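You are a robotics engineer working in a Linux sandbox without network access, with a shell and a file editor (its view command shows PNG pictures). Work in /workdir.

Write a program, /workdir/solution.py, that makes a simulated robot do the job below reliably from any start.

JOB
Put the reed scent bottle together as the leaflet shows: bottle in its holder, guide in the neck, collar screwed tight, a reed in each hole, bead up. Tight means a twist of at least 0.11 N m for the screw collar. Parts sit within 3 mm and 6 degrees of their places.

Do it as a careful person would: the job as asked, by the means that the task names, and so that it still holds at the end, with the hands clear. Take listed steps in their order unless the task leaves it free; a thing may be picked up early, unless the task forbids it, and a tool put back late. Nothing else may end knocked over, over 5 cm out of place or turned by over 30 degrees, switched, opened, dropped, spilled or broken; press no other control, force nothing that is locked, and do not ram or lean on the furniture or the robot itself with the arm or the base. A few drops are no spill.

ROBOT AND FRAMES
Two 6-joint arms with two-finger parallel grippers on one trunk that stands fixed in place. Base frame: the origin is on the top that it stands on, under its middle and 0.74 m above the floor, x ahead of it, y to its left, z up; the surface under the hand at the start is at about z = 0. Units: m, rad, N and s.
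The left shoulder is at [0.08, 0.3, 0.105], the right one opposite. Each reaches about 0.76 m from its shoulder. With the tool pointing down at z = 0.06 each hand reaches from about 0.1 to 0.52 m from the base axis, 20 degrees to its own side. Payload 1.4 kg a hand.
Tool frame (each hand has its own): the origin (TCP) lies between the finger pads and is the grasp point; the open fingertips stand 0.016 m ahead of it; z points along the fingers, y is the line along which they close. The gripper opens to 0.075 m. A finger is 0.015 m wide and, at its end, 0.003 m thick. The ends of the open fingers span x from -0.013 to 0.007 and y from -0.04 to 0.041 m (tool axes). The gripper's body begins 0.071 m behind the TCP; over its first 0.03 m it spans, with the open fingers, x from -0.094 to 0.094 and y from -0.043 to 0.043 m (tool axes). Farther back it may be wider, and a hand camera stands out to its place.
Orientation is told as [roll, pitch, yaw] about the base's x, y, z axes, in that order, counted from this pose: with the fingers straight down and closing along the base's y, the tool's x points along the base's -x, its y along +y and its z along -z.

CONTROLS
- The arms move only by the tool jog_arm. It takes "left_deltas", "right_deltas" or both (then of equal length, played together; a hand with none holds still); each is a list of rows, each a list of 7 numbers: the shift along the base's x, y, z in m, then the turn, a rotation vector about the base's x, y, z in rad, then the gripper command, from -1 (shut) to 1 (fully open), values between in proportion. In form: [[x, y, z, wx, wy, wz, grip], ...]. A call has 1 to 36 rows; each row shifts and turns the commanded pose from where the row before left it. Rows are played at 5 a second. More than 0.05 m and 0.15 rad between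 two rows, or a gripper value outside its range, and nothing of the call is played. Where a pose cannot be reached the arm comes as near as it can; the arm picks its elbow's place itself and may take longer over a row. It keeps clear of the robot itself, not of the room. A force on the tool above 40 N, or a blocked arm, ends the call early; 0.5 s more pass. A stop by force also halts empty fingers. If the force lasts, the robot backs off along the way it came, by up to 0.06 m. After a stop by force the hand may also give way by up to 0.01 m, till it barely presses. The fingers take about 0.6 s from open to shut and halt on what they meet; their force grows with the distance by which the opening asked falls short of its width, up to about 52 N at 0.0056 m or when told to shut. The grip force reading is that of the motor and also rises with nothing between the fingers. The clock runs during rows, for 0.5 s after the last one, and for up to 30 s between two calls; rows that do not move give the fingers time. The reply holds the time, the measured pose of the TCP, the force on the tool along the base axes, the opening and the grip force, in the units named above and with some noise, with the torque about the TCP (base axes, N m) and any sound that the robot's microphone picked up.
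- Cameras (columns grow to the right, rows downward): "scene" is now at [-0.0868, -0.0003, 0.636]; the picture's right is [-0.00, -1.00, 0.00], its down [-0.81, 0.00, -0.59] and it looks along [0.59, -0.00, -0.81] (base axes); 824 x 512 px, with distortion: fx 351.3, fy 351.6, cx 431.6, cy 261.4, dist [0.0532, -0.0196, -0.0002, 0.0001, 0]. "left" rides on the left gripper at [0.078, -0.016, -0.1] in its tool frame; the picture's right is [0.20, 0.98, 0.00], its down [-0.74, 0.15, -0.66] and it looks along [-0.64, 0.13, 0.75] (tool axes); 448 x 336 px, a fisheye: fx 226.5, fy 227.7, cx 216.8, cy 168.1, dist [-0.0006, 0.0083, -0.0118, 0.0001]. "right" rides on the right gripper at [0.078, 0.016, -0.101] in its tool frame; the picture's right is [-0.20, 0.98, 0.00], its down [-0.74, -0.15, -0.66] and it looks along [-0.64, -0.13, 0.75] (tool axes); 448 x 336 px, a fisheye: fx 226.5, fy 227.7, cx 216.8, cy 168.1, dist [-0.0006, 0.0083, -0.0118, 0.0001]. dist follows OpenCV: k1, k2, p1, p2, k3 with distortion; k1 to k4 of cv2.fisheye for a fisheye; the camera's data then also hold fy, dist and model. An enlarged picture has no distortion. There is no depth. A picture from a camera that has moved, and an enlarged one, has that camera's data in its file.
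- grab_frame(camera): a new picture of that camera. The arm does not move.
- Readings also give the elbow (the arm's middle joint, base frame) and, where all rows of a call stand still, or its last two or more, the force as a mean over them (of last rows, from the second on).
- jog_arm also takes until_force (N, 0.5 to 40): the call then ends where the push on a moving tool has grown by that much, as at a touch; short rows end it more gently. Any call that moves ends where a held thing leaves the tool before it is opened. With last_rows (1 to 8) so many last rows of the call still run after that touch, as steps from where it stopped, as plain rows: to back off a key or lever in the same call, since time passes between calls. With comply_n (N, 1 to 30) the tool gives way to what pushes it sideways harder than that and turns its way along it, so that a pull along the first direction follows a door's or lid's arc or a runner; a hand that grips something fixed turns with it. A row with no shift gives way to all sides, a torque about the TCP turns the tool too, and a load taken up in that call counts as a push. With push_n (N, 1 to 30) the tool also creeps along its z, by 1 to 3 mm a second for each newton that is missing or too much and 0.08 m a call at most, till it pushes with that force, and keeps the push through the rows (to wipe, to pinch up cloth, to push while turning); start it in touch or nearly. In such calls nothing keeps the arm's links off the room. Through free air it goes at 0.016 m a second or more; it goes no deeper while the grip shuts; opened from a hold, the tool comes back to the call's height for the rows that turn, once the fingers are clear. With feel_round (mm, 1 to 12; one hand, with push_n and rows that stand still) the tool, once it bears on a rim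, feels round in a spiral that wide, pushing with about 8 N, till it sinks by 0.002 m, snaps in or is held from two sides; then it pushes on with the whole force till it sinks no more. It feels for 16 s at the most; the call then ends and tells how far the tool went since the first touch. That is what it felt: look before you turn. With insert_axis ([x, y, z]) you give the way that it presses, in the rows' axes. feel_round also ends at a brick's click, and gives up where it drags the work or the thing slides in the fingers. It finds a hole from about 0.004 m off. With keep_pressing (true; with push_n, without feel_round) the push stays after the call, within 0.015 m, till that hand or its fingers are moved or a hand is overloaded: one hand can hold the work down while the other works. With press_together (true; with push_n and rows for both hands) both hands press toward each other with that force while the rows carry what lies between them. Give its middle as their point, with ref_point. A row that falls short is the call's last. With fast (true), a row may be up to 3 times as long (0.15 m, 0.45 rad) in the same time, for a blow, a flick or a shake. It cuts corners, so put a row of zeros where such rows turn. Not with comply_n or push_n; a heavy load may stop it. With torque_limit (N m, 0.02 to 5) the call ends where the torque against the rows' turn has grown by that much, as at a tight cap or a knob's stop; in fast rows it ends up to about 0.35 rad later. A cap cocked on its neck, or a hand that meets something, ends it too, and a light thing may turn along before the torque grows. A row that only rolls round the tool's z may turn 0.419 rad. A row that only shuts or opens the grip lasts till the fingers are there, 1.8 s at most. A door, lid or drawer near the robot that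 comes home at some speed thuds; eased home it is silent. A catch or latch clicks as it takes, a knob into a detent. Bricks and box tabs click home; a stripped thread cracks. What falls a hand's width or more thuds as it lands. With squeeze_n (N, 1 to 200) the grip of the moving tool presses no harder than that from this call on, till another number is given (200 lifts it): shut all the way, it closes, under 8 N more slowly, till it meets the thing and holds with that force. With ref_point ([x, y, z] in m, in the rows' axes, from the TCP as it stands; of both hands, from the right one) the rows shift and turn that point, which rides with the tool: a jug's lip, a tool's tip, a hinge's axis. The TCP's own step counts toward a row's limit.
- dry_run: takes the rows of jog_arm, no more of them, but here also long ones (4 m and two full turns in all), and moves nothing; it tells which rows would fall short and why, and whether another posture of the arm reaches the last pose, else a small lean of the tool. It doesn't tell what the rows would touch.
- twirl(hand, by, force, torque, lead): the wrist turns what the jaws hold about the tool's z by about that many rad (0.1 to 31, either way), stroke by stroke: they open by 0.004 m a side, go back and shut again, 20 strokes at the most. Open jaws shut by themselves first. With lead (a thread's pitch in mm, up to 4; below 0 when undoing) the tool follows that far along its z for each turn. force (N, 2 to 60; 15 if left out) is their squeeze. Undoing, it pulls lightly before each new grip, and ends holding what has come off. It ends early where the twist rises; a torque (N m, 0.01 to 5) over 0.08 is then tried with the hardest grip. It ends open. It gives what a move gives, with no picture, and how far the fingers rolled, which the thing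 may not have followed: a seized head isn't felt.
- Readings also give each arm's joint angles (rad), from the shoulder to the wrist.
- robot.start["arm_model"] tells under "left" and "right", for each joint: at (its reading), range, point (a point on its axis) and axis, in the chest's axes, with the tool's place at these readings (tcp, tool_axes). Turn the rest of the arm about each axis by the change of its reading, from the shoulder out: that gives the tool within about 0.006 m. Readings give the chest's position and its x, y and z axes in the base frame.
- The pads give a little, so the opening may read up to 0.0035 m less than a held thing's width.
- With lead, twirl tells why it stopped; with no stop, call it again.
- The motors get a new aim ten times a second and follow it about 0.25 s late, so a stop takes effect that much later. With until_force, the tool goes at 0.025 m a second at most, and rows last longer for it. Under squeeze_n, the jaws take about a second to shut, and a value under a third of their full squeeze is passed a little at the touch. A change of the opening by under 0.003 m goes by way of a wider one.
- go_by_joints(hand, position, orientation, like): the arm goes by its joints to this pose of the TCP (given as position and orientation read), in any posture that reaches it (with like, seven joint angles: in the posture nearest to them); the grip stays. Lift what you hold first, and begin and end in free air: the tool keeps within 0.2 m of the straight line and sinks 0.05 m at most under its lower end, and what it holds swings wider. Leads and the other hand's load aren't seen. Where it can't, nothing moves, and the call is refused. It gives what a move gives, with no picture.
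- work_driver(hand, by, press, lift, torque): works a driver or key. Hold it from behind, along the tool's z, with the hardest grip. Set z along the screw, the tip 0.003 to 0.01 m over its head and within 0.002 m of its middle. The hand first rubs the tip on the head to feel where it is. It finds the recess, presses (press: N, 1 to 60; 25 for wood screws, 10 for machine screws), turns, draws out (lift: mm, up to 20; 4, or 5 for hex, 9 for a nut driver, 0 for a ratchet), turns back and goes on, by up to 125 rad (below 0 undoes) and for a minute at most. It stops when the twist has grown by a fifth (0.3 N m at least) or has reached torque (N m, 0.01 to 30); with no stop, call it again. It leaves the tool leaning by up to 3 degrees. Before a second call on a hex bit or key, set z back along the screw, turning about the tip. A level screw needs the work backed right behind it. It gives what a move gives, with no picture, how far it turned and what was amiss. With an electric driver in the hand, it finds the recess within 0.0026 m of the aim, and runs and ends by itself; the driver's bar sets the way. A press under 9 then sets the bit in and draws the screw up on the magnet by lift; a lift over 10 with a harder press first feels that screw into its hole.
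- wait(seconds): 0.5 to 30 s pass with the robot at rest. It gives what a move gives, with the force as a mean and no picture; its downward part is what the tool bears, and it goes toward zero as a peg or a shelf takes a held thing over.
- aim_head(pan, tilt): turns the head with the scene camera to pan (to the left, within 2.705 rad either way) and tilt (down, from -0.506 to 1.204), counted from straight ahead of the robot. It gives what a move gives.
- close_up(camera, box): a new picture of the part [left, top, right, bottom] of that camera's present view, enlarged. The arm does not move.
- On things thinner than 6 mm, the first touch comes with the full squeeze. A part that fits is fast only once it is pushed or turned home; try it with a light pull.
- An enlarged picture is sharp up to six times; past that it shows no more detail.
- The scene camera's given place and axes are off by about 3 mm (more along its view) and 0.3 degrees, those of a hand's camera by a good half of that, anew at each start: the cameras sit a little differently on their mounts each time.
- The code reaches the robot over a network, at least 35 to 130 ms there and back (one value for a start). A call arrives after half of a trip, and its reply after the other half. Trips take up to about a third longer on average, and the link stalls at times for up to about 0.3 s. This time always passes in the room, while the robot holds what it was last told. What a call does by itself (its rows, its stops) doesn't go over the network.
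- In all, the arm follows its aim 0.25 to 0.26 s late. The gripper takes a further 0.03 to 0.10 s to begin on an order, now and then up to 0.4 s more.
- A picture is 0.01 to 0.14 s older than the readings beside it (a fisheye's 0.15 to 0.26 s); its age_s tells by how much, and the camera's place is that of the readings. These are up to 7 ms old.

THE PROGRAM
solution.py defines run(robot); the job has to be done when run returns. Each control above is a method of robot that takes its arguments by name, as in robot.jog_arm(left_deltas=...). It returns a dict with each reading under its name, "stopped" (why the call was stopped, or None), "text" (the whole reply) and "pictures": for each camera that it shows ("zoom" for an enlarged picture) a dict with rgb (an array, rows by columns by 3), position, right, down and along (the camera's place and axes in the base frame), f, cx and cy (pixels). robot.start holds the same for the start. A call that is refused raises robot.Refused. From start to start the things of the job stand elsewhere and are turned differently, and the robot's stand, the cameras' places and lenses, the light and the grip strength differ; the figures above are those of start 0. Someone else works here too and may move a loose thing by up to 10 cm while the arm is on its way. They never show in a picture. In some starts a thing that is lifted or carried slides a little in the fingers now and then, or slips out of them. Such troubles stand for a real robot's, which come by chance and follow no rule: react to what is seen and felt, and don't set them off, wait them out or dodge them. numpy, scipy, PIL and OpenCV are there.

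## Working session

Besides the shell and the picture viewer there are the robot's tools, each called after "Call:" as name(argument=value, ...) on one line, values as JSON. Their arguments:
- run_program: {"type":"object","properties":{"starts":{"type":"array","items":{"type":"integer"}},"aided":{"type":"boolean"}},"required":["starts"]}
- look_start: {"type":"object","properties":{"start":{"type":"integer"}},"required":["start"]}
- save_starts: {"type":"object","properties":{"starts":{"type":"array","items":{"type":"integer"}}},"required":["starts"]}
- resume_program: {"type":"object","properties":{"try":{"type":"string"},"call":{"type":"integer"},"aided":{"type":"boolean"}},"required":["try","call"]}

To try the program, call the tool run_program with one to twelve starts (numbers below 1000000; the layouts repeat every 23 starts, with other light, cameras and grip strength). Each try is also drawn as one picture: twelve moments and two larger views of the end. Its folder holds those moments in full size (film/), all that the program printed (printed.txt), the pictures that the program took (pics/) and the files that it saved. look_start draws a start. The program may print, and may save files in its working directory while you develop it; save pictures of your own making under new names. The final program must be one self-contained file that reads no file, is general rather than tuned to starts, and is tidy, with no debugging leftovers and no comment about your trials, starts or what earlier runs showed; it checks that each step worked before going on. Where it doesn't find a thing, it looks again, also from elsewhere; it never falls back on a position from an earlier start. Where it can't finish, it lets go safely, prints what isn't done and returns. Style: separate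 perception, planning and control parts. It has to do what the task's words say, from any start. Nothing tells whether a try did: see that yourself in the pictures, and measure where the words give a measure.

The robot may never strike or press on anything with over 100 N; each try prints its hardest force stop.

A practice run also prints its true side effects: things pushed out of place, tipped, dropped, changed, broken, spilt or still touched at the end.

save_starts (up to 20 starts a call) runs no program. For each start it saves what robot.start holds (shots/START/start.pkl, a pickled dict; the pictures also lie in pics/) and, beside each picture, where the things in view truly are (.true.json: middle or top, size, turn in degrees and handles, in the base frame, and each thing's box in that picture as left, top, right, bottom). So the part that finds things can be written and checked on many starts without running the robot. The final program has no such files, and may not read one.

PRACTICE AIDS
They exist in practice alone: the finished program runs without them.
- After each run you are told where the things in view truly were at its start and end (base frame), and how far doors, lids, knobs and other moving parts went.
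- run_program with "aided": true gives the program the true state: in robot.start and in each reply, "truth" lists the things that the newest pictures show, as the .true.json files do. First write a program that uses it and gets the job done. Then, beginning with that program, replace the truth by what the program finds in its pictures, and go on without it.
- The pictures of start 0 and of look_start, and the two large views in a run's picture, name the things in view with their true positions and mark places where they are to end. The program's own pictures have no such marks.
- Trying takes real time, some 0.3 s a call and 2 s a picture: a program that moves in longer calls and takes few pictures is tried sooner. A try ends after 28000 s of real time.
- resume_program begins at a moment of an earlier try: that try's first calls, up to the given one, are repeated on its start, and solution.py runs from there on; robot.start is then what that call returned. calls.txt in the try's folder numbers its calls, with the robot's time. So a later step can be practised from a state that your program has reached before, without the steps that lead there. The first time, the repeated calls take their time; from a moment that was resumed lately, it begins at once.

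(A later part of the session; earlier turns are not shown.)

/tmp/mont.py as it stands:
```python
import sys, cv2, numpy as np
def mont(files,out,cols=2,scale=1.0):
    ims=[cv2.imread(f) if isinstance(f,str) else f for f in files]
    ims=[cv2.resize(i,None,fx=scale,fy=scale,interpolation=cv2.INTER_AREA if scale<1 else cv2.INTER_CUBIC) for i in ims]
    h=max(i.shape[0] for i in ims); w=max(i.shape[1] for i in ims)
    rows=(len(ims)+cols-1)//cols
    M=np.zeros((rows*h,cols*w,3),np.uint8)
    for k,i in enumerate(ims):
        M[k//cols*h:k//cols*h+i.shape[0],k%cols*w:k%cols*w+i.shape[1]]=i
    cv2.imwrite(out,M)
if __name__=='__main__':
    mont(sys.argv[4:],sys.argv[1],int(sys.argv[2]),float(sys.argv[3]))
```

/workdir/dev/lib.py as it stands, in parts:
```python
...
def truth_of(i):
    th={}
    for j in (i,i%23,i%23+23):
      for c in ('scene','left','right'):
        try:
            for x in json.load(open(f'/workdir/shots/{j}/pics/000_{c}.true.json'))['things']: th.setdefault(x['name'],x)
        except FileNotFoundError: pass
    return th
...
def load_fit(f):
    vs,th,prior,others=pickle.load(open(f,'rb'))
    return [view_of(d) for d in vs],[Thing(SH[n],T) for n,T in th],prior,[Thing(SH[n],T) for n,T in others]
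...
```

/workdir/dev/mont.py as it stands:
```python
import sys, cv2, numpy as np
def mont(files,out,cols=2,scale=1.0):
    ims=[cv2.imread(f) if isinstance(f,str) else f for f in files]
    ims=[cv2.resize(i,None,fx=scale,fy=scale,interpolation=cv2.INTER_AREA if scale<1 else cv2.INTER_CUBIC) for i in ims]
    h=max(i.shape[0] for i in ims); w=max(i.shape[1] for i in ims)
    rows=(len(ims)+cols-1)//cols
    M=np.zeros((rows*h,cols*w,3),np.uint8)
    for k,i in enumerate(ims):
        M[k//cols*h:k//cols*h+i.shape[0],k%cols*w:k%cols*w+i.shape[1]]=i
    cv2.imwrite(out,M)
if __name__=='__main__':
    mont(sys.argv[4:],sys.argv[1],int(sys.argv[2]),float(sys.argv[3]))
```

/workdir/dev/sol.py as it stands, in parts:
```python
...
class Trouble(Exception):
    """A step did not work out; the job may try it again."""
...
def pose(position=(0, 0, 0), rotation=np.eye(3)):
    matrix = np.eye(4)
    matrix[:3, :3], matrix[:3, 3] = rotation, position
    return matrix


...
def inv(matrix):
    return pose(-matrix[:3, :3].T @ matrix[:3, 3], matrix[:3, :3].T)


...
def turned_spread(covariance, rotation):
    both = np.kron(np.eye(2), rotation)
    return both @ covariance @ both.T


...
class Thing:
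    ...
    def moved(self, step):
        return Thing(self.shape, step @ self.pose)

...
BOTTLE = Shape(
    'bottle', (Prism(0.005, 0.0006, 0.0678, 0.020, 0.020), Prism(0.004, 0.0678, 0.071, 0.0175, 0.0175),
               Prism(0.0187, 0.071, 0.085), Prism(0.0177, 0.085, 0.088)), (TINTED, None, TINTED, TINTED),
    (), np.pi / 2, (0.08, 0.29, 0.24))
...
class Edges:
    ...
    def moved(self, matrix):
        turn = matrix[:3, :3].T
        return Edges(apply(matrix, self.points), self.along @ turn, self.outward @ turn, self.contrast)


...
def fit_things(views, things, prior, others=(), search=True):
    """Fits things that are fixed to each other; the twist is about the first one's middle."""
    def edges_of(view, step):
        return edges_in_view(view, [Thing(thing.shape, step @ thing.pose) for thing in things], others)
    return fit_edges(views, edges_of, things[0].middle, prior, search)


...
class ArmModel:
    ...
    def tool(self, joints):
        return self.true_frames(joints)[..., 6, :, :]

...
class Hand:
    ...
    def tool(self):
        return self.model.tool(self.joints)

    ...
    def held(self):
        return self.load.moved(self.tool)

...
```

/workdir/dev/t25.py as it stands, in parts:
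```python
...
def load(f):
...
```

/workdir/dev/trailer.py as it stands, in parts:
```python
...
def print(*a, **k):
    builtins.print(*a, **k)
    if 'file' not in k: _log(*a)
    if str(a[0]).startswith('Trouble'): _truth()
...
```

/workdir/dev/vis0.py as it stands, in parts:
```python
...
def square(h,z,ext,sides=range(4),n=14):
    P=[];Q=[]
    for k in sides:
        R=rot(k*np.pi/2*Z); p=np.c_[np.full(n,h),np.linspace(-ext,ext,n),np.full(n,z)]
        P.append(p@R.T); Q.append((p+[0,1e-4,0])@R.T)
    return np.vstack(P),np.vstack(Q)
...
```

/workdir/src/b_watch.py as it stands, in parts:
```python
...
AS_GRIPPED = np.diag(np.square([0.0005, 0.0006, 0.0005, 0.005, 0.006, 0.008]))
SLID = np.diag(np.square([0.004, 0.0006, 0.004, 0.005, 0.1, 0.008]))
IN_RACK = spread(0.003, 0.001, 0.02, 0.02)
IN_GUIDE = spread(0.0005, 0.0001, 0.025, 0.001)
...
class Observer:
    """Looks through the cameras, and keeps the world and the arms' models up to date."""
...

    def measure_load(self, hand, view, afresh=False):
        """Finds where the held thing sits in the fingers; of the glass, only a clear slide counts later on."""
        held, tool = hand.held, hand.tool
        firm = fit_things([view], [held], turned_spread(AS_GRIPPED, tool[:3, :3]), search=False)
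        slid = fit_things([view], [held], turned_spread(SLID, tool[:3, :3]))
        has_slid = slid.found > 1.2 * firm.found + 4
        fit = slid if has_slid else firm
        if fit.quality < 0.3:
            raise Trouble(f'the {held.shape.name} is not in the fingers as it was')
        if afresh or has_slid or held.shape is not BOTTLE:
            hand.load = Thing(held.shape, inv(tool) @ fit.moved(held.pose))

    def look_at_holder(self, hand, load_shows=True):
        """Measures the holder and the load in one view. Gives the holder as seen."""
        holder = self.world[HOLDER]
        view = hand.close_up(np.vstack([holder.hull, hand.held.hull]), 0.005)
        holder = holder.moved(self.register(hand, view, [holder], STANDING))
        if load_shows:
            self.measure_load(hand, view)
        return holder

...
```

```bash
cd /workdir; cat src/b_perception.py
```

```text
# =============================================================================
# Perception
# =============================================================================

class View:
    """A picture with its camera; colours are counted from those of the table."""

    def __init__(self, picture, table=None):
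        self.rgb = np.asarray(picture['rgb'])
        self.size = np.array(self.rgb.shape[1::-1])
        left, _, right = np.linalg.svd(np.c_[picture['right'], picture['down'], picture['along']])
        self.pose = pose(picture['position'], left @ right)
        self.focal = np.array([picture['f'], picture.get('fy', picture['f'])])
        self.centre = np.array([picture['cx'], picture['cy']]) - 0.5
        self.dist = np.array(picture.get('dist', np.zeros(5)), float)
        self.fisheye = picture.get('model') == 'fisheye'
        self.hidden = np.zeros(self.rgb.shape[:2], np.uint8)
        self._gradients = {}

        self.smooth = (cv2.GaussianBlur(self.rgb.astype(np.float32), (0, 0), 0.6) + 6) / 255
        red, green, blue = np.log(self.smooth).transpose(2, 0, 1)
        colours = np.dstack([np.log(255 * self.smooth.mean(2)), red - green, green - blue])
        self.table = self._table_colour(colours) if table is None else table
        colours -= self.table
        colours[..., 1:] = cv2.GaussianBlur(colours[..., 1:], (0, 0), 0.7)
        self.channels = np.dstack([colours, np.clip(colours[..., 1:], 0.0, 0.13).sum(2)])

    @staticmethod
    def _table_colour(colours):
        flat = colours[::3, ::3].reshape(-1, 3)
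        flat = flat[flat[:, 0] > np.percentile(flat[:, 0], 20)]
        return np.median(flat[flat[:, 1] < np.percentile(flat[:, 1], 5) + 0.08], axis=0)

    @property
    def eye(self):
        return self.pose[:3, 3]

    def project(self, points):
        local, k = apply(inv(self.pose), points), self.dist
        across = np.linalg.norm(local[..., :2], axis=-1, keepdims=True) + 1e-12
        if self.fisheye:
            r = np.arctan2(across, local[..., 2:])
            r = r * np.polyval([k[3], k[2], k[1], k[0], 1], r * r)
        else:
            r = across / np.maximum(local[..., 2:], 1e-3)
            r = r * np.polyval([k[1], k[0], 1], np.minimum(r * r, 2.5))
        return local[..., :2] / across * r * self.focal + self.centre

    def rays(self, pixels):
        matrix = np.array([[self.focal[0], 0, self.centre[0]], [0, self.focal[1], self.centre[1]], [0, 0, 1]])
        undistort = cv2.fisheye.undistortPoints if self.fisheye else cv2.undistortPoints
        flat = undistort(np.asarray(pixels, float).reshape(-1, 1, 2), matrix, self.dist).reshape(-1, 2)
        return unit(np.c_[flat, np.ones(len(flat))] @ self.pose[:3, :3].T)

    def at_height(self, pixels, z):
        rays = self.rays(pixels)
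        return self.eye + rays * (z - self.eye[2]) / np.minimum(rays[:, 2:], -1e-3)

    def slopes(self, points):
        """Pixels moved per metre along each base axis, as an n x 2 x 3 array."""
        return np.stack([self.project(points + 1e-5 * axis) - self.project(points) for axis in (X, Y, Z)], -1) / 1e-5

    def scale(self, point):
        return np.sqrt(np.prod(np.linalg.svd(self.slopes(point), compute_uv=False)))

    def sample(self, pixels, raw=False):
        grid = np.float32(pixels).reshape(len(pixels), -1, 2)
        values = cv2.remap(self.smooth if raw else self.channels, grid[..., 0], grid[..., 1], cv2.INTER_CUBIC,
                           borderMode=cv2.BORDER_REPLICATE)
        return values.reshape(*pixels.shape[:-1], -1)

    def gradient(self, contrast, cell):
        """The slopes along columns and rows of a mix of the channels, shrunk to cells of some pixels."""
        if (contrast, cell) not in self._gradients:
            columns, rows = self.size // cell
            mix = self.channels[:rows * cell, :columns * cell] @ np.float32(contrast)
            mix = cv2.GaussianBlur(cv2.resize(mix, (columns, rows), interpolation=cv2.INTER_AREA), (0, 0), 0.8)
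            self._gradients[contrast, cell] = np.array(np.gradient(mix)[::-1])
        return self._gradients[contrast, cell]

    def hide(self, parts):
        """Marks where the picture shows the robot, given as convex groups of balls."""
        ways = np.array([[np.cos(angle), np.sin(angle)] for angle in np.arange(10) * np.pi / 5])
        for balls in parts:
            sights = balls[:, :3] - self.eye
            balls = balls[sights @ self.pose[:3, 2] > np.maximum(balls[:, 3], 0.3 * np.linalg.norm(sights, axis=1))]
            if len(balls):
                sights = unit(balls[:, :3] - self.eye)
                right = unit(np.cross(self.pose[:3, 1], sights))
                around = np.einsum('wa,abk->bwk', ways, np.array([right, np.cross(sights, right)]))
                outline = self.project(balls[:, None, :3] + (balls[:, None, 3:] + 0.0005) * around).reshape(-1, 2)
                cv2.fillConvexPoly(self.hidden, cv2.convexHull(np.int32(outline.clip(-9000, 9000))), 1)
        return self

    def shows(self, points, others=()):
        """Which points lie in the picture, hidden neither by the robot nor by other things."""
        pixels = self.project(points)
        shown = np.all((pixels > 3) & (pixels < self.size - 4), axis=1)
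        shown[shown] = self.hidden[tuple(np.int32(pixels[shown].round()).T[::-1])] == 0
        ways = unit(self.eye - points)
        for other in others:
            size = np.hypot(other.shape.reach, other.shape.height / 2)
            along = ((other.middle - points) * ways).sum(1)
            near = shown & (np.linalg.norm(points + along[:, None] * ways - other.middle, axis=1) < size)
            depths = np.maximum(along[near, None] + np.arange(-size, size, 0.002), 0.003)
            shown[near] = other.distance(points[near, None] + depths[..., None] * ways[near, None]).min(1) > 0.0007
        return shown


class Camera:
    """Takes views with one camera; correction turns its given pose into the true one."""

    def __init__(self, robot, name):
        self.robot, self.name = robot, name
        self.lens = View(robot.start['pictures'][name])
        self.correction = np.eye(4)

    def _view(self, picture, table):
        view = View(picture, table)
        view.pose = self.correction @ view.pose
        return view

    def wide(self):
        self.lens = self._view(self.robot.grab_frame(camera=self.name)['pictures'][self.name], None)
        return self.lens

    def close_up(self, points, margin):
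        """An enlarged view of some points and a margin round them."""
        pixels = self.lens.project(points)
        margin = margin * self.lens.scale(points.mean(0))
        low, high = np.maximum(pixels.min(0) - margin, 0), np.minimum(pixels.max(0) + margin, self.lens.size)
        if np.any(high - low < 8):
            raise Trouble(f'the {self.name} camera does not face what it should show')
        reply = self.robot.close_up(camera=self.name, box=[int(value) for value in (*low, *high)])
        return self._view(reply['pictures']['zoom'], self.lens.table)


@dataclass
class Edges:
    """Points on edges, in their thing's frame, with the way along and out of each."""
    points: np.ndarray
    along: np.ndarray
    outward: np.ndarray
    contrast: np.ndarray

    def __getitem__(self, keep):
        return Edges(self.points[keep], self.along[keep], self.outward[keep], self.contrast[keep])

    @staticmethod
    def of(points, along, outward, contrast):
        return Edges(points, *(np.broadcast_to(part, (len(points), np.shape(part)[-1]))
                               for part in (along, outward, contrast)))

    @staticmethod
    def joined(parts):
        return Edges(*(np.vstack(column) for column in zip(*(vars(part).values() for part in parts))))

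    def moved(self, matrix):
        turn = matrix[:3, :3].T
        return Edges(apply(matrix, self.points), self.along @ turn, self.outward @ turn, self.contrast)


def ring_edges(ring, step):
    if ring.half_x == ring.half_y == 0:
        angles = np.linspace(0, 2 * np.pi, max(12, int(2 * np.pi * ring.radius / step)), endpoint=False)
        outward = np.array([heading(angle) for angle in angles])
        points = ring.radius * outward
    else:
        sides = [(normal, normal * (depth + ring.radius) + np.cross(Z, normal) * offset)
                 for normal, depth, half in ((X, ring.half_x, ring.half_y), (-X, ring.half_x, ring.half_y),
                                             (Y, ring.half_y, ring.half_x), (-Y, ring.half_y, ring.half_x))
                 for offset in np.arange(step / 2 - half, half, step)]
        outward, points = np.array(sides).transpose(1, 0, 2)
    return Edges.of(points + [*ring.centre, ring.z], np.cross(Z, outward), outward, ring.contrast)


def side_edges(prism, contrast, eye, step):
    """The two upright lines along which a prism's side turns away from the eye."""
    lines = []
    for turn in (1, -1):
        corners = np.array([[i * prism.half_x, j * prism.half_y, 0] for i in (1, -1) for j in (1, -1)])
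        ways = (eye - corners) * [1, 1, 0]
        offsets = np.arccos(np.clip(prism.radius / np.linalg.norm(ways, axis=1), 0, 1))
        normals = np.array([heading(azimuth(way) + turn * offset) for way, offset in zip(ways, offsets)])
        k = np.argmax((corners * normals).sum(1))
        heights = np.arange(prism.bottom + min(step, 0.002), prism.top - 0.001, step)
        lines.append(Edges.of(corners[k] + prism.radius * normals[k] + heights[:, None] * Z, Z, normals[k], contrast))
    return lines


def shape_edges(shape, eye):
    """The edges of a shape that show from a point given in its frame."""
    step = np.clip(shape.reach / 12, 0.0016, 0.012)
    depths = np.geomspace(0.0004, 2 * shape.reach + shape.height, 36)

    def is_free(points, both_ways):
        steps = np.r_[-depths, 0, depths] if both_ways else depths
        return shape.distance(points[:, None] + steps[:, None] * unit(eye - points)[:, None]).min(1) > 0

    found = []
    for prism, contrast in zip(shape.prisms, shape.outlines):
        if contrast is None:
            continue
        rims = [ring_edges(Ring(prism.radius, z, contrast, 'all', prism.half_x, prism.half_y), step)
                for z in (prism.bottom, prism.top)]
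        edges = Edges.joined(rims + side_edges(prism, contrast, eye, step))
        across = unit(np.cross(edges.along, eye - edges.points))
        ahead, behind = (is_free(edges.points + sign * 0.00025 * across, True) for sign in (1, -1))
        edges.outward = np.where(ahead[:, None], across, -across)
        found.append(edges[ahead != behind])
    for ring in shape.rings:
        edges = ring_edges(ring, step)
        way = unit(eye - edges.points)
        facing = (edges.outward * way).sum(1)
        keep = {'all': facing < 2, 'near': facing > 0.15, 'far': facing < -0.05}[ring.side] & (way[:, 2] > 0.2)
        keep &= facing < way[:, 2] if ring.sunken else is_free(edges.points + 0.0003 * (edges.outward + Z), False)
        found.append(edges[keep])
    return Edges.joined(found)


def edges_in_view(view, things, others=()):
    """The edges of some things that a view should show, in the base frame."""
    parts = []
    for thing in things:
        edges = shape_edges(thing.shape, apply(inv(thing.pose), view.eye)).moved(thing.pose)
        hiding = [other for other in (*things, *others) if other is not thing]
        parts.append(edges[view.shows(edges.points, hiding)])
    return Edges.joined(parts)


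def inward_normals(view, edges):
    slopes = view.slopes(edges.points)
    normals = unit(np.einsum('nij,nj->ni', slopes, edges.along))[:, ::-1] * [1, -1]
    return normals * -np.sign(np.einsum('nij,nj,ni->n', slopes, edges.outward, normals))[:, None]


def best_shift(view, edges, covariance):
    """The shift in the picture, likely under a 2 x 2 covariance, at which the edges match best.

    Gives it with its score and with the size in pixels of the cells that were searched.
    """
    stride = max(1, len(edges.points) // 130)
    edges = edges[::stride]
    pixels, normals = view.project(edges.points), inward_normals(view, edges)
    cell = int(np.clip(np.ptp(pixels, axis=0).max() / 70, 1, 4))
    span = int(min(3.3 * np.sqrt(np.linalg.eigvalsh(covariance).max()) / cell, 70)) + 2
    slopes = {}
    score = np.zeros((2 * span + 1, 2 * span + 1), np.float32)
    for (u, v), normal, contrast in zip(np.int32((pixels + 0.5) // cell), np.float32(normals), map(tuple, edges.contrast)):
        if contrast not in slopes:
            slopes[contrast] = np.pad(view.gradient(contrast, cell), ((0, 0), (span, span + 1), (span, span + 1)))
        if 0 <= u <= view.size[0] // cell and 0 <= v <= view.size[1] // cell:
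            gu, gv = slopes[contrast][:, v:v + 2 * span + 1, u:u + 2 * span + 1]
            across, along = normal[0] * gu + normal[1] * gv, normal[1] * gu - normal[0] * gv
            score += np.clip(across - 0.7 * np.abs(along), 0, 0.06)
    score /= 0.06 * len(pixels)
    shifts = cell * np.dstack(np.meshgrid(*[np.arange(-span, span + 1)] * 2))
    score -= 0.008 * ((shifts @ np.linalg.inv(covariance + cell ** 2 * np.eye(2))) * shifts).sum(2)
    return shifts.reshape(-1, 2)[score.argmax()], score.max(), cell


def nearest_edges(view, edges, width, raw=False):
    """For each edge point: its inward normal, and the offset and strength of the step found along it.

    A raw step is any change of the pixel values; it tells less about the thing, but places the edge without bias.
    """
    pixels, normals = view.project(edges.points), inward_normals(view, edges)
    offsets = np.arange(-width - 2, width + 2.01, 0.5)
    sideways = np.array([-1.0, 0, 1])[:, None] * (normals[:, ::-1] * [1, -1])[:, None, None]
    profile = view.sample(pixels[:, None, None] + offsets[:, None, None] * normals[:, None, None] + sideways, raw).mean(2)
    steps, offsets = profile[:, 5:] - profile[:, :-5], offsets[:-5] + 1.25
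    steps = 1.5 * np.linalg.norm(steps, axis=2) if raw else np.einsum('ntc,nc->nt', steps, edges.contrast)
    inner = steps[:, 1:-1]
    peaks = np.where((inner >= steps[:, :-2]) & (inner >= steps[:, 2:]), np.maximum(inner, 0), 0)
    k = np.argmax(np.sqrt(peaks) * np.exp(-0.5 * (offsets[1:-1] / width) ** 2), axis=1)
    rows = np.arange(len(k))
    before, peak, after = steps[rows, k], steps[rows, k + 1], steps[rows, k + 2]
    fine = np.clip(0.5 * (before - after) / np.minimum(before - 2 * peak + after, -1e-9), -1, 1)
    return normals, offsets[k + 1] + 0.5 * fine, peaks[rows, k]


@dataclass
class Fit:
    """How things have to be moved, as a twist about a centre, to match the pictures."""
    twist: np.ndarray
    centre: np.ndarray
    covariance: np.ndarray
    found: int          # edge points that matched
    quality: float      # their share of those that should show

    def moved(self, matrix):
        return twisted(matrix, self.twist, self.centre)


FEWEST_EDGES = 12
FAINTEST_EDGE = 0.035
NO_FIT = Fit(np.zeros(6), np.zeros(3), np.eye(6), 0, 0.0)
< truncated lines 298-326 >
...ew in views:
            edges = edges_of(view, step_of())
            if len(edges.points) < FEWEST_EDGES:
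                return NO_FIT
            rows.append(twist_slopes(view, edges.points, centre).mean(0))
            shift, _, cell = best_shift(view, edges, rows[-1] @ prior @ rows[-1].T)
            shifts.append(shift)
        rows, shifts = np.vstack(rows), np.concatenate(shifts)
        twist = prior @ rows.T @ np.linalg.solve(rows @ prior @ rows.T + 0.25 * np.eye(len(rows)), shifts)

    firmness = np.linalg.inv(prior)
    for stage, width in enumerate((2.5 * cell + 1, 2.5 * cell + 1, 1.5 * cell + 1, cell + 1.5, 2.5, 2.0, 2.0)):
        if stage in (0, 2, 4):
            shown = [edges_of(view, step_of()).moved(inv(step_of())) for view in views]
            if min(len(edges.points) for edges in shown) < FEWEST_EDGES:
                return NO_FIT
        rows, offsets, found, noise = [], [], [], []
        for view, edges in zip(views, shown):
            edges = edges.moved(step_of())
            normals, offset, strength = nearest_edges(view, edges, width, raw=stage > 3)
            rows.append(np.einsum('ni,nij->nj', normals, twist_slopes(view, edges.points, centre + twist[:3])))
            offsets.append(offset)
            found.append(strength > FAINTEST_EDGE)
            noise.append(np.full(len(offset), edge_noise(view, centre)))
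        rows, offsets, found, noise = map(np.concatenate, (rows, offsets, found, noise))
        change, tolerance = np.zeros(6), np.maximum(2 * noise, 0.35 * width)
        for _ in range(6):
            misses = offsets - rows @ change
            weights = found / (1 + (misses / tolerance) ** 2) ** 2 / (2.5 * noise) ** 2
            information = rows.T @ (weights[:, None] * rows)
            change = np.linalg.solve(information + firmness, rows.T @ (weights * offsets) - firmness @ twist)
        twist = twist + change
    found = np.concatenate([matches(view, edges.moved(step_of())) for view, edges in zip(views, shown)])
    return Fit(twist, centre, np.linalg.inv(information + firmness), found.sum(), found.mean())


def fit_things(views, things, prior, others=(), search=True):
    """Fits things that are fixed to each other; the twist is about the first one's middle."""
    def edges_of(view, step):
        return edges_in_view(view, [Thing(thing.shape, step @ thing.pose) for thing in things], others)
    return fit_edges(views, edges_of, things[0].middle, prior, search)


def fit_any_yaw(view, thing, prior, others=()):
    """Fits a thing of unknown yaw. Gives it as found, and the fit."""
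    slopes = twist_slopes(view, thing.middle[None], thing.middle)[0]
    period, tries = 2 * np.pi if lies(thing.pose) else thing.shape.period, []
    for yaw in np.linspace(0, period, max(1, int(period / 0.13)), endpoint=False):
        turned = thing.turned(yaw)
        edges = edges_in_view(view, [turned], others)
        if len(edges.points) >= FEWEST_EDGES:
            tries.append((best_shift(view, edges, slopes @ prior @ slopes.T)[1], yaw, turned))
    fits = [(turned, fit_things([view], [turned], prior, others)) for _, _, turned in sorted(tries)[-2:]]
    turned, fit = max(fits, key=lambda pair: pair[1].found, default=(thing, NO_FIT))
    return Thing(thing.shape, fit.moved(turned.pose)), fit


def likeness(view, colour):
    """How much each pixel has a colour, from 0 to 1."""
    return np.exp(-0.5 * np.square((view.channels[..., :3] - colour) / [0.35, 0.06, 0.07]).sum(2))


def table_maps(view, images, leaflet, height, cell, half_width=0.62):
    """A grid over the table at a height, and what some images show there; zero where that is hidden."""
    grid = np.dstack([*np.meshgrid(np.arange(-0.08, 0.66, cell), np.arange(-half_width, half_width, cell), indexing='ij')])
    grid = np.dstack([grid, np.full(grid.shape[:2], height)])
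    pixels = np.float32(view.project(grid))
    blocked = view.hidden.copy()
    if leaflet is not None:
        cv2.fillConvexPoly(blocked, cv2.convexHull(np.int32(view.project(leaflet.hull))), 1)
    return grid, *(cv2.remap(np.float32(image * (blocked == 0)), pixels[..., 0], pixels[..., 1], cv2.INTER_LINEAR)
                   for image in images)


def table_sides(view, known):
    """The least and the greatest y that the table reaches, from a view and from what is known."""
    grid, is_table = table_maps(view, [np.abs(view.channels[..., 1:3]).max(2) < 0.1], None, 0.0, 0.005, 0.9)
    sides = np.r_[known, grid[0, is_table.sum(0) > 8, 1]]
    return sides.min(), sides.max()


def candidates(view, shape, height, leaflet, count=4):
    """Places where a blob of a thing's colour and size stands out from the table, the likeliest first."""
    cell = 0.003
    grid, like, coloured = table_maps(
        view, [likeness(view, shape.colour), np.abs(view.channels[..., 1]) > 0.1], leaflet, 0.7 * height, cell)
    size = max(shape.reach, shape.height / 2) / cell
    inner, outer = (cv2.GaussianBlur(like, (0, 0), factor * size) for factor in (0.5, 1.3))
    score = (inner - outer) * (1.15 - cv2.GaussianBlur(coloured, (0, 0), 1.3 * size))
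    places = []
    for _ in range(count):
        i, j = np.unravel_index(score.argmax(), score.shape)
        if score[i, j] < 0.015:
            break
        places.append(grid[i, j] * [1, 1, 0])
        cv2.circle(score, (int(j), int(i)), int(1.5 * size), 0, -1)
    return places


def sightings(view, shape, on_side, leaflet, others):
    """Where a view may show a thing that stands or lies on the table, the best match first."""
    found = []
    for place in candidates(view, shape, 2 * on_table(shape, np.zeros(3), on_side).middle[2], leaflet):
        thing, fit = fit_any_yaw(view, on_table(shape, place, on_side), spread(0.3 * shape.reach, 0.0005, 0.003, 0.1), others)
        whole = len(shape_edges(shape, apply(inv(thing.pose), view.eye)).points)
        if fit.quality > 0.15 and all(other.distance(thing.middle) > 0.005 for other in others):
            found.append((fit.found / whole, thing))
            if found[-1][0] > 0.6:
                break
    return [thing for share, thing in sorted(found, key=lambda pair: -pair[0]) if share > 0.12]


def finger_edges(opening):
    """Straight stretches of the fingers' outline as their own camera sees it, in the tool's frame."""
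    stretches = (((0.0063, 0.0028, 0.0135), (0.0073, 0.0051, -0.004), Y, 9),
                 ((0.0073, 0.0065, -0.012), (0.0083, 0.0127, -0.030), Y, 7),
                 ((-0.0140, 0, 0.004), (-0.0252, 0, -0.012), -Y, 9),
                 ((0.0055, 0.0005, 0.016), (0.0055, 0.0015, 0.016), Z, 2))
    parts = []
    for mirror, (start, end, outward, count) in itertools.product(([1, 1, 1], [1, -1, 1]), stretches):
        points = (np.linspace(start, end, count) + opening / 2 * Y) * mirror
        parts.append(Edges.of(points, unit(points[-1] - points[0]), outward * mirror, DARKER))
    return Edges.joined(parts)


def find_leaflet(view):
    """The leaning board whose foot and lower sides stand out best from the table, or None."""
    half = LEAFLET.prisms[0].half_y
    foot = np.linspace(-half, half, 24)[:, None] * Y
    sides = [sign * half * Y + np.linspace(0.01, 0.11, 6)[:, None] * Z for sign in (1, -1)]
    inward = np.vstack([np.tile(way, (count, 1)) for way, count in ((Z, 24), (-Y, 6), (Y, 6))])
    outline = np.vstack([foot, *sides])
    places = np.array([[x, y, 0] for x in np.arange(0.25, 0.68, 0.006) for y in np.arange(-0.45, 0.45, 0.012)])
    best = 0.4, None
    for yaw in np.arange(-0.6, 0.61, 0.04):
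        turn = rot(yaw * Z) @ rot(LEAFLET_LEAN * Y)
        inside, outside = (view.sample(view.project(places[:, None] + (outline + depth * inward) @ turn.T))
                           for depth in (0.008, -0.014))
        score = np.mean((inside[..., 1] > 0.2) & (inside[..., 0] > 0.1) & (outside[..., 1] < 0.13), axis=1)
        if score.max() > best[0]:
            best = score.max(), Thing(LEAFLET, pose(places[score.argmax()], turn))
    return best[1]


def reeds_in_rack(view, rack):
    """The reeds that stick in the rack, each leaning as its bead shows."""
    reeds = []
    for number in range(REED_COUNT):
        socket = rack.pose @ pose([(number - (REED_COUNT - 1) / 2) * REED_PITCH, 0, RACK_FLOOR])
        pivot, sag = apply(socket, 0.025 * Z), 0.06 * np.cross(Z, rack.axis)
        reed = Thing(REED, twisted(socket, np.r_[0, 0, 0, sag], pivot))

        def edges_of(view, step):
            return edges_in_view(view, [reed.moved(step)], [rack])

        fit = fit_edges([view], edges_of, pivot, spread(0.0008, 0.001, 0.022, 0.022))
        if fit.quality > 0.45:
            reeds.append(Thing(REED, fit.moved(reed.pose)))
    return reeds


STEM = REED.prisms[0]
STEM_STEP = 0.00015


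def stem_samples(view, points, reeds=(), earlier=None):
    """The brightness at a grid of points, and where it can be used to find a stem.

    That is not on the robot, on other reeds or on what was dark in an earlier view from the same place.
    """
    pixels, sights = view.project(points), unit(points - view.eye)
    brightness = view.sample(pixels)[..., 0]
    usable = cv2.remap(view.hidden, *np.float32(pixels).transpose(2, 0, 1), cv2.INTER_NEAREST, borderValue=1) == 0
    for reed in reeds:
        axis, offset = reed.axis, view.eye - reed.position
        across = unit(np.cross(sights, axis))
        along = np.cross(sights, across)
        heights = along @ offset / (along @ axis)
        radii = np.where(heights > STEM.top, REED.reach, STEM.radius) + 0.0015
        usable &= (np.abs(across @ offset) > radii) | (np.abs(heights - REED_LENGTH / 2) > REED_LENGTH / 2 + 0.003)
    if earlier is not None:
        before, known = stem_samples(earlier, points)
        usable &= ~known | (before > np.percentile(brightness, 5) + 0.35)
    return brightness, usable


def stem_line(view, points, across, covariance, reeds, earlier):
    """How far the two ends of a row of points lie beside a dark stem, given the covariance of that.

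    Also tells for each point whether an edge of the stem could show there, and whether one did.
    """
    span = int((3.5 * np.sqrt(covariance.diagonal().max()) + 0.001) / STEM_STEP)
    inner, outer = int((STEM.radius - 0.0007) / STEM_STEP), int((STEM.radius + 0.0008) / STEM_STEP)
    offsets = STEM_STEP * np.arange(-span - outer, span + outer + 1)
    brightness, usable = stem_samples(view, points[:, None] + offsets[:, None] * across[:, None], reeds, earlier)
    brightness = cv2.blur(brightness, (5, 1))
    columns = outer + np.arange(2 * span + 1)
    free = np.array([usable[:, columns + side * outer] & usable[:, columns + side * inner] for side in (1, -1)])
    steps = np.array([brightness[:, columns + side * outer] - brightness[:, columns + side * inner] for side in (1, -1)])
    response = np.where(free, np.tanh(np.maximum(steps, 0) / 0.6), 0.15).mean(0)

    ends = np.dstack(np.meshgrid(*[np.arange(-span, span + 1, 1 + span // 60)] * 2)).reshape(-1, 2)
    rows, share = np.arange(len(points)), np.linspace(0, 1, len(points))
    lines = span + np.int32(np.round(ends @ [1 - share, share]))
    odds = (ends @ np.linalg.inv(covariance / STEM_STEP ** 2 + np.eye(2)) * ends).sum(1)
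    best = np.argmax(response[rows, lines].mean(1) - 0.006 * odds)
    free, steps = free[:, rows, lines[best]], steps[:, rows, lines[best]]
    return STEM_STEP * ends[best], free.any(0), (free & (steps > 0.2)).any(0) & ~(free & (steps < -0.1)).any(0)


def stem_end(view, reed, reeds):
    """How far along its axis from where it is thought to end a reed's tip shows, or None."""
    axis = reed.axis
    across = unit(np.cross(axis, view.eye - reed.position))
    heights = np.arange(-0.016, 0.016, 0.0003)
    rim = reed.position + STEM.radius * np.cross(across, axis)
    brightness, usable = stem_samples(
        view, rim + heights[:, None, None] * axis + np.array([0, -0.0035, 0.0035])[:, None] * across, reeds)
    dark = np.tanh(np.maximum(brightness[:, 1:].min(1) - brightness[:, 0], 0) / 0.4)
    k = np.argmax(np.cumsum(0.5 * np.median(dark[-15:]) - dark))
    if 10 < k < len(dark) - 10 and usable[k - 8:k + 9, 0].all() and dark[k + 3:k + 9].mean() > dark[k - 8:k - 2].mean() + 0.4:
        return heights[k]
    return None


def fit_stem(views, reed, prior, others, earlier=(None, None), pivot=BEAD_MIDDLE, tip_shows=False):
    """Fits a reed by its dark stem; the twist is about a height on it, and the quality that of the worst view."""
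    centre, twist, covariance = apply(reed.pose, pivot * Z), np.zeros(6), prior
    reeds = [other for other in others if other.shape is REED]
    solids = [other for other in others if other.shape is not REED]
    counts, shares = [], []

    def take_in(rows, misses, information):
        nonlocal twist, covariance
        covariance = np.linalg.inv(np.linalg.inv(covariance) + rows.T @ information @ rows)
        twist = twist + covariance @ rows.T @ information @ misses

    for view, before in zip(views, earlier):
        points = apply(twisted(reed.pose, twist, centre), np.arange(0.003, STEM.top - 0.005, 0.0015)[:, None] * Z)
        shown = np.flatnonzero(view.shows(points, solids))
        if len(shown) < FEWEST_EDGES:
            return NO_FIT
        points = points[shown[0]:shown[-1] + 1]
        across = unit(np.cross(points[-1] - points[0], view.eye - points))
        rows = np.c_[across, np.cross(points - centre, across)][[0, -1]]
        offsets, free, found = stem_line(view, points, across, rows @ covariance @ rows.T, reeds, before)
        weights = np.linspace([1, 0], [0, 1], len(points))[found]
        take_in(rows, offsets, weights.T @ weights / 0.0008 ** 2)
        counts.append(found.sum())
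        shares.append(found.sum() / max(free.sum(), FEWEST_EDGES))
    for view in views if tip_shows else ():
        seen = Thing(REED, twisted(reed.pose, twist, centre))
        end = stem_end(view, seen, reeds)
        if end is not None:
            way = np.cross(unit(view.eye - seen.position), unit(np.cross(seen.axis, view.eye - seen.position)))
            take_in(np.r_[way, np.cross(seen.position - centre, way)][None], [end * way @ seen.axis],
                    np.eye(1) / 0.0005 ** 2)
    return Fit(twist, centre, covariance, min(counts), min(shares))


def fit_bead(view, reed, prior, others):
    """Fits a reed by its bead and the stem just under it; the twist is about the bead."""
    def edges_of(view, step):
        edges = edges_in_view(view, [reed.moved(step)], others)
        return edges[apply(inv(step @ reed.pose), edges.points)[:, 2] > 0.1]
    return fit_edges([view], edges_of, apply(reed.pose, BEAD_MIDDLE * Z), prior)


def stands_proud(view, reed):
    """Whether a reed's dark stem shows where its bead should be."""
    points = apply(reed.pose, np.linspace((0.11, 0.149), (0.14, 0.158), 12).T[..., None] * Z)
    stem, bead = view.sample(view.project(points))[..., 0]
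    return view.shows(points[1]).all() and np.mean(bead < np.percentile(stem, 25) + 0.4) > 0.35
```

```bash
cd /workdir; cat dev/t40.py; cat dev/t33.py; cat dev/par.sh; cat dev/lib.py
```

```text
from lib import *
def scan(view,held,toolR):
    out=[]
    prior=turned_spread(np.diag(np.square([0.001,0.0005,0.001,0.005,0.025,0.008])),toolR)+spread(0,.001,0,0)
    for d in np.arange(-.003,.031,.003):
        t=held.moved(pose(-d*Z)); f=fit_things([view],[t],prior,search=False)
        out.append((d,f))
    return out
for s in sys.argv[1:]:
    d=glob.glob('/workdir/runs/'+s)[0]
    fs=sorted(glob.glob(d+'/dbg/*bottle_measure_load.pkl'))[::2][:4]
    for f in fs:
        vs,th,prior,others=load_fit(f); v=vs[0]
        # tool rotation from the prior's axes
        w,V=np.linalg.eigh(prior[3:,3:]); R=V[:,[0,1,2]]
        if np.linalg.det(R)<0: R[:,0]*=-1
        t=time.time(); o=scan(v,th[0],R)
        k=max(range(len(o)),key=lambda k:o[k][1].found)
        print(s[2:3]+s[9:],f.split('/')[-1][:3],' '.join('%2d'%x[1].found for x in o),'| best %.0f q %.2f'%(1000*(o[k][0]-o[k][1].twist[2]),o[k][1].quality),(o[k][1].twist*1000)[[0,1,3,4]].round(0),flush=True)
from lib import *
import types
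S0=pickle.load(open('/workdir/shots/0/start.pkl','rb'))
def true_world(i):
    th=truth_of(i); W=World()
    for n,sh in NAMES.items():
        if n in th: W.things[sh]=true_thing(th[n])
    W.things.setdefault(HOLDER,Thing(HOLDER,upright([.3,-.18,0])))
    if 'leaflet' in th:
        L=th['leaflet']; yaw=np.radians(L['yaw']+90)
        W.things[LEAFLET]=Thing(LEAFLET,pose(np.array(L['centre'])*[1,1,0]-.089*heading(yaw),rot(yaw*Z)@rot(LEAFLET_LEAN*Y)))
    else: W.things[LEAFLET]=find_leaflet(View(pickle.load(open(f'/workdir/shots/{i}/start.pkl','rb'))['pictures']['scene'])) or Thing(LEAFLET,pose([.6,0,0],rot(.52*Y)))
    if th['reed rack']['tilt']>45: W.things[RACK]=on_table(RACK,np.array(th['reed rack']['centre'])*[1,1,0],True).turned(np.radians(89))
    R=W[RACK]
    for k in range(5):
        s=R.pose@pose([(k-2)*REED_PITCH,0,RACK_FLOOR]); W.reeds.append(Thing(REED,twisted(s,np.r_[0,0,0,.06*np.cross(Z,R.axis)],apply(s,.025*Z))))
    return W
def fake_job(i):
    robot=types.SimpleNamespace(start=S0,Refused=KeyboardInterrupt); job=Job(robot); W=true_world(i)
    job.world.things,job.world.reeds=W.things,W.reeds; job.moves=0; job.log=[]
    for h in job.hands:
        h.joints=h.parked
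        def follow(way,*a,h=h,**k): h.joints=way[-1]; job.moves+=len(way)
        h.follow=follow; h.regain_aim=lambda:None; h.open_to=lambda o,h=h:setattr(h,'opening',o); h.close_up=lambda *a:None
        h.line_up=lambda *a,**k:False; h.grip=lambda f:None
    O=job.observer
    L=[.67,.47,.46,.52,.42,.47,.57,.47,.52,.73,.42,.42,.48,.62,.52,.46,.77,.58,.77,.57,.52,.52,.76][i%23]; job.world.table_sides=L-1.3,L
    for h in job.hands: h.parked=job.planner.plan_parking(h); job.park(h)
    for h in job.hands: job.travel(h,h.mirrored(LEANING)); job.park(h)
    O.look_at=lambda hand,thing,*a:thing; O.measure_load=lambda *a,**k:None; O.look_at_holder=lambda h,**k:job.world[HOLDER]
    O.look_at_reed=lambda *a:None; O.begin_watch=lambda w:None; O.measure_reed_beside=lambda *a:None
    O.look_at_hole=lambda w,n,e:(job.world.reed_in(n),False)
    def hip(shape,height):
        t=job.world.things.get(shape); return 0.0 if t is not None and not job.world.is_on_table(shape) else np.inf
    O.height_in_place=hip
    def survey(*shapes):
        for s in shapes:
            t=job.world[s]
            job.world.things[s]=t.moved(pose((on_table(s,0*Z,lies(t.pose)).middle[2]-t.middle[2])*Z))
    job.survey=survey
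    def take_hold(hand,thing): hand.opening=PART_OF[thing.shape].width; hand.load=between_pads(thing.moved(inv(hand.tool)))
    job.take_hold=take_hold
    def put(hand,part,yaw):
        seat=Thing(part.shape,job.world[HOLDER].pose@pose(part.seat*Z)); T=held_frame(seat,yaw)@grip_of(hand.load)
        job.travel(hand,hand.model.joints_for(shifted(T,(part.clear+.018)*Z))); hand.glide(T); job.let_go(hand,hand.held)
    job.put=put
    def enter_hole(hand,plan,e): hand.glide(tool_holding(hand.load,[*job.world.hole(plan.hole)[:2],.125],plan.yaw))
    job.enter_hole=enter_hole
    sol.dbg=lambda *a:job.log.append(a)
    return job
if __name__=='__main__':
  for i in map(int,sys.argv[1:]):
    job=fake_job(i); t=time.time(); out=[]
    try:
        for p in PARTS:
            if p.shape in job.world.things: job.fit_part(p)
            else: job.world.things[p.shape]=Thing(p.shape,job.world[HOLDER].pose@pose(p.seat*Z)); job.world.assembled.append(p.shape)
        job.world.things[COLLAR]=job.world[COLLAR].moved(pose(-.006*Z))
        while len(job.world.placed)<5: job.place_reed()
        job.clear_hands()
    except Exception as e: out.append('FAIL %r %s'%(e,[f.lineno for f in __import__('traceback').extract_tb(e.__traceback__)]))
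    print(i,'%.0fs'%(time.time()-t),job.moves,[round(abs(h.parked[0]),1) for h in job.hands],' '.join('%s%s%.2f%s'%(a[0][0],a[1][0],a[2],'*'*(a[0]!='reed' and a[5] is not None)) if a[0] in('bottle','guide','collar','reed') else a[3][6:9] if a[0]=='  hole' else a[0][16:20] if a[0].startswith('  appr') else '' for a in job.log),*out,flush=True)
#!/bin/bash
# par.sh script args... : splits the args over two processes
s=$1; shift; a=(); b=(); k=0
for x in "$@"; do if (( k++ % 2 )); then b+=($x); else a+=($x); fi; done
export OMP_NUM_THREADS=1 OPENBLAS_NUM_THREADS=1
python3 $s "${a[@]}" > /tmp/a.txt 2>&1 & sleep 2; python3 $s "${b[@]}" > /tmp/b.txt 2>&1; wait; sort -s -n -k1,1 /tmp/a.txt /tmp/b.txt
import glob, sys, pickle, json, time
import numpy as np
np.set_printoptions(precision=2,suppress=True,linewidth=200)
sys.path.insert(0,'/workdir/dev')
from mont import mont
open('/workdir/dev/sol.py','w').write(''.join(open(f).read() for f in sorted(glob.glob('/workdir/src/[a-z]_*.py'))))
from sol import *
import sol
sol.dbg=lambda *a:None
NAMES={'bottle holder':HOLDER,'diffuser bottle':BOTTLE,'reed guide':GUIDE,'screw collar':COLLAR,'reed rack':RACK}
STARTS=list(range(27))+[28,29,31]
def truth_of(i):
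    th={}
    for j in (i,i%23,i%23+23):
      for c in ('scene','left','right'):
        try:
            for x in json.load(open(f'/workdir/shots/{j}/pics/000_{c}.true.json'))['things']: th.setdefault(x['name'],x)
        except FileNotFoundError: pass
    return th
def true_thing(t): return Thing(NAMES[t['name']],upright(np.array(t['centre'])*[1,1,0],np.radians(t['yaw']+(36 if t['name']=='reed guide' else 0))))
def overlay(v,edges=None,scale=1,im=None,gamma=.7):
    if im is None: im=cv2.resize(np.ascontiguousarray((255*(v.rgb[...,::-1]/255.)**gamma).astype(np.uint8)),None,fx=scale,fy=scale,interpolation=cv2.INTER_CUBIC)
    if edges is not None and len(edges.points):
        n,o,s=nearest_edges(v,edges,2.0,True)
        for p,oo,ss in zip(v.project(edges.points),o,s):
            cv2.circle(im,tuple(np.int32(((p+.5)*scale-.5)*16)),13,(0,255,0) if ss>.035 and abs(oo)<.7 else (0,0,255),-1,cv2.LINE_AA,4)
    return im
SH={s.name:s for s in (HOLDER,BOTTLE,GUIDE,COLLAR,RACK,REED,LEAFLET)}
def view_of(d):
    P=d['pose']; pic=dict(rgb=d['rgb'],position=P[:3,3],right=P[:3,0],down=P[:3,1],along=P[:3,2],f=d['focal'][0],fy=d['focal'][1],cx=d['centre'][0]+.5,cy=d['centre'][1]+.5,dist=d.get('dist',np.zeros(5)),model='fisheye' if d.get('fisheye') else None)
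    v=View(pic,d.get('table'))
    if 'hidden' in d: v.hidden=np.unpackbits(d['hidden'])[:v.hidden.size].reshape(v.hidden.shape)
    return v
def load_fit(f):
    vs,th,prior,others=pickle.load(open(f,'rb'))
    return [view_of(d) for d in vs],[Thing(SH[n],T) for n,T in th],prior,[Thing(SH[n],T) for n,T in others]
def load_pic(f):
    j=json.load(open(f[:-4]+'.json')); j['rgb']=cv2.imread(f)[...,::-1]; return j
def restore(path,robot=None):
    class U(pickle.Unpickler):
        def persistent_load(s,k): return getattr(sol,k)
    job=U(open(path,'rb')).load()
    for o in [job.observer,job.observer.head,*job.hands]+[h.camera for h in job.hands]: o.robot=robot
    job.troubles=(Trouble,)
    return job
```

```bash
cd /workdir; python3 - <<'E'
import re
p='src/b_watch.py'; s=open(p).read()
old=s[s.index("    def measure_load(self"):s.index("    def look_at_holder(self")]
new='''    def measure_load(self, hand, view, afresh=False):
        """Finds where the held thing sits in the fingers; of the faint glass, only a clear slide counts later on."""
        def fitted(prior, drop=0.0, search=False):
            thing = hand.held.moved(pose(-drop * Z))
            fit = fit_things([view], [thing], turned_spread(prior, hand.tool[:3, :3]), search=search)
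            return fit.found, fit.quality, fit.moved(thing.pose)

        shape = hand.load.shape
        firm, slid = fitted(AS_GRIPPED), fitted(SLID, search=True)
        best = slid if slid[0] > 1.2 * firm[0] + 4 else firm
        if shape is BOTTLE and best[1] < 0.6:
            sunk = max((fitted(SUNK, drop) for drop in np.arange(0.009, 0.031, 0.003)), key=lambda found: found[0])
            best = sunk if sunk[0] > 1.5 * best[0] + 4 and sunk[1] > 0.5 else best
        _, quality, seen = best
        if quality < 0.3 and (afresh or shape is not BOTTLE):
            raise Trouble(f'the {shape.name} is not in the fingers as it was')
        if afresh or shape is not BOTTLE or (best is not firm and quality > 0.3):
            hand.load = Thing(shape, inv(hand.tool) @ seen)

'''
s=s.replace(old,new)
s=s.replace("IN_RACK = spread","SUNK = np.diag(np.square([0.0014, 0.0005, 0.0014, 0.005, 0.025, 0.008]))\nIN_RACK = spread")
open(p,'w').write(s)
E
cat > dev/t41.py <<'E'
from lib import *
import types
# replay measure_load on the saved bottle views
for s in sys.argv[1:]:
  for d in sorted(glob.glob('/workdir/runs/'+s)):
    fs=sorted(glob.glob(d+'/dbg/*bottle_measure_load.pkl'))[::2]
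    out=[]
    for n,f in enumerate(fs):
        vs,th,prior,others=load_fit(f); v=vs[0]
        w,V=np.linalg.eigh(prior[3:,3:]); R=V[:,[0,1,2]]
        if np.linalg.det(R)<0: R[:,0]*=-1
        T=pose(th[0].position,R)
        hand=types.SimpleNamespace(tool=T,held=th[0],load=th[0].moved(inv(T)))
        try:
            Observer.measure_load(None,hand,v,afresh=False)
            m=(hand.load.moved(T).middle-th[0].middle)*1000
            out.append('%s:%s'%(f.split('/')[-1][:3],'-' if np.abs(m).max()<.01 else m.round(0)))
        except Trouble as e: out.append('T')
    print(d.split('/')[-1],*out,flush=True)
E
cd dev; ls /workdir/runs | tr '\n' ' '; timeout 550 ./par.sh t41.py '024_start*' '023_start*' '022_start*' '021_start*'
```

```text
003_start6 004_start0 005_start0 005_start23 006_start5 007_start5 008_start0 009_start0 009_start5 010_start0 011_start0 012_start0 012_start7 013_start23 014_start0 014_start1 014_start2 014_start3 015_start1 016_start1 017_start1 018_start1 019_start0 019_start1 019_start14 019_start19 019_start3 019_start6 019_start8 019_start9 020_start0 020_start6 021_start1 021_start10 021_start14 021_start16 021_start20 021_start22 021_start3 021_start4 021_start8 021_start9 022_start19 022_start4 023_start46 023_start48 023_start51 023_start52 023_start53 023_start57 023_start58 023_start59 023_start61 023_start63 023_start64 023_start67 024_start48 024_start57 024_start58 024_start65 024_start75 024_start78 024_start79 024_start85 024_start89 024_start91 021_start1 017:- 020:- 023:- 026:- 029:-
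021_start10 017:- 020:- 023:- 026:- 029:- 032:- 035:-
021_start14 017:- 020:- 023:- 026:-
021_start16 017:- 020:- 023:- 026:[ 1. -1. -1.]
021_start20 017:- 020:- 023:- 026:-
021_start22 017:- 020:- 023:- 026:- 029:- 032:- 035:-
021_start3 032:-
021_start4 017:- 020:[-1. -1. -0.] 023:- 026:-
021_start8 017:- 020:- 023:- 026:- 029:-
021_start9 017:- 020:- 023:- 026:- 029:- 032:- 050:- 053:- 056:- 059:-
022_start19 025:- 028:- 031:- 034:- 037:-
022_start4 033:- 036:[-1.  0.  0.] 039:- 042:- 045:[ 0. -0. -0.]
023_start46 017:- 020:[ 1.  0. -2.] 023:- 026:- 029:- 047:- 050:- 053:- 056:-
023_start48 023:- 026:[ 2. -1. -4.] 029:- 032:- 035:-
023_start51 027:- 030:- 033:- 036:- 039:- 042:-
023_start52 023:- 026:- 029:- 032:- 035:-
023_start53 032:- 035:- 038:- 041:- 044:- 047:-
023_start57 017:- 020:- 023:- 026:- 029:- 032:- 050:- 053:- 056:- 059:[-1. -1. -0.]
023_start58 017:- 020:- 023:- 026:- 029:-
023_start59 021:- 024:- 027:- 030:- 033:-
023_start61 025:- 028:- 031:- 034:- 060:- 063:[ 1. -1. -8.] 066:- 069:[1. 0. 1.] 087:- 090:- 093:- 096:- 099:-
023_start63 017:- 020:- 023:- 026:- 029:- 032:-
023_start64 031:- 034:- 037:- 040:-
023_start67 031:- 034:- 037:- 040:[ 3. -1. 12.] 060:- 063:- 066:- 069:- 072:-
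024_start48 019:- 022:- 025:- 028:-
024_start57 017:- 020:- 023:- 026:- 044:- 047:- 050:- 053:[-1. -1. -1.] 056:-
024_start58 017:- 020:- 023:- 026:-
024_start65 019:- 022:- 025:- 028:-
024_start75 017:- 020:- 023:- 026:-
024_start78 017:[ -1.   1. -25.] 020:[ -0.   1. -28.] 023:- 026:- 052:[1. 1. 0.] 066:[-2.  2. -0.] 074:- 077:- 080:- 083:- 116:- 119:- 122:- 125:-
024_start79 019:- 022:- 025:- 028:- 031:-
024_start85 017:- 020:- 023:-
024_start89 027:- 030:- 033:- 036:-
024_start91 031:- 034:- 037:-
```

```bash
cd /workdir/dev; python3 - <<'E'
from lib import *
for i in range(23):
    th=truth_of(i)
    h=np.array(th['bottle holder']['centre']) if 'bottle holder' in th else None
    print(i,h,None if h is None else [round(np.hypot(*(h-[.06,.3*s,0])[:2]),2) for s in (1,-1)], th['reed rack']['centre'], th['reed rack'].get('tilt'), th.get('diffuser bottle',{}).get('tilt'))
E
```

```text
0 [0.35 0.02 0.02] [np.float64(0.4), np.float64(0.43)] [0.332, -0.229, 0.022] 0 0
1 None None [0.253, -0.373, 0.022] 0 0
2 [ 0.2  -0.18  0.02] [np.float64(0.5), np.float64(0.18)] [0.332, -0.369, 0.022] 0 0
3 [ 0.25 -0.13  0.02] [np.float64(0.47), np.float64(0.25)] [0.201, -0.335, 0.022] 0 0
4 [ 0.25 -0.23  0.02] [np.float64(0.56), np.float64(0.2)] [0.371, -0.388, 0.022] 0 0
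5 [ 0.3  -0.18  0.02] [np.float64(0.54), np.float64(0.27)] [0.334, -0.378, 0.022] 0 0
6 [ 0.35 -0.08  0.02] [np.float64(0.48), np.float64(0.36)] [0.356, -0.254, 0.022] 0 0
7 [ 0.35 -0.18  0.02] [np.float64(0.56), np.float64(0.31)] [0.397, -0.391, 0.022] 0 0
8 [ 0.35 -0.13  0.02] [np.float64(0.52), np.float64(0.34)] [0.391, -0.306, 0.022] 0 0
9 [0.3  0.07 0.02] [np.float64(0.33), np.float64(0.44)] [0.289, -0.127, 0.022] 0 0
10 [ 0.3  -0.23  0.02] [np.float64(0.58), np.float64(0.25)] [0.202, -0.447, 0.022] 0 0
11 [ 0.35 -0.23  0.02] [np.float64(0.6), np.float64(0.3)] [0.282, -0.408, 0.022] 0 0
12 None None [0.24, -0.421, 0.022] 0 0
13 [ 0.3  -0.03  0.02] [np.float64(0.41), np.float64(0.36)] [0.339, -0.217, 0.022] 0 0
14 [ 0.3  -0.13  0.02] [np.float64(0.49), np.float64(0.29)] [0.29, -0.359, 0.022] 0 0
15 [ 0.35 -0.18  0.02] [np.float64(0.56), np.float64(0.31)] [0.347, -0.361, 0.022] 0 0
16 [0.35 0.12 0.02] [np.float64(0.34), np.float64(0.51)] [0.266, -0.106, 0.022] 0 0
17 [ 0.35 -0.08  0.02] [np.float64(0.48), np.float64(0.36)] [0.311, -0.248, 0.022] 0 0
18 [0.35 0.12 0.02] [np.float64(0.34), np.float64(0.51)] [0.264, -0.087, 0.022] 0 0
19 [ 0.25 -0.08  0.02] [np.float64(0.42), np.float64(0.29)] [0.146, -0.312, 0.03] 90 0
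20 [ 0.3  -0.13  0.02] [np.float64(0.49), np.float64(0.29)] [0.359, -0.313, 0.022] 0 0
21 [ 0.25 -0.13  0.02] [np.float64(0.47), np.float64(0.25)] [0.338, -0.333, 0.022] 0 0
22 [0.35 0.12 0.02] [np.float64(0.34), np.float64(0.51)] [0.33, -0.05, 0.022] 0 0
```

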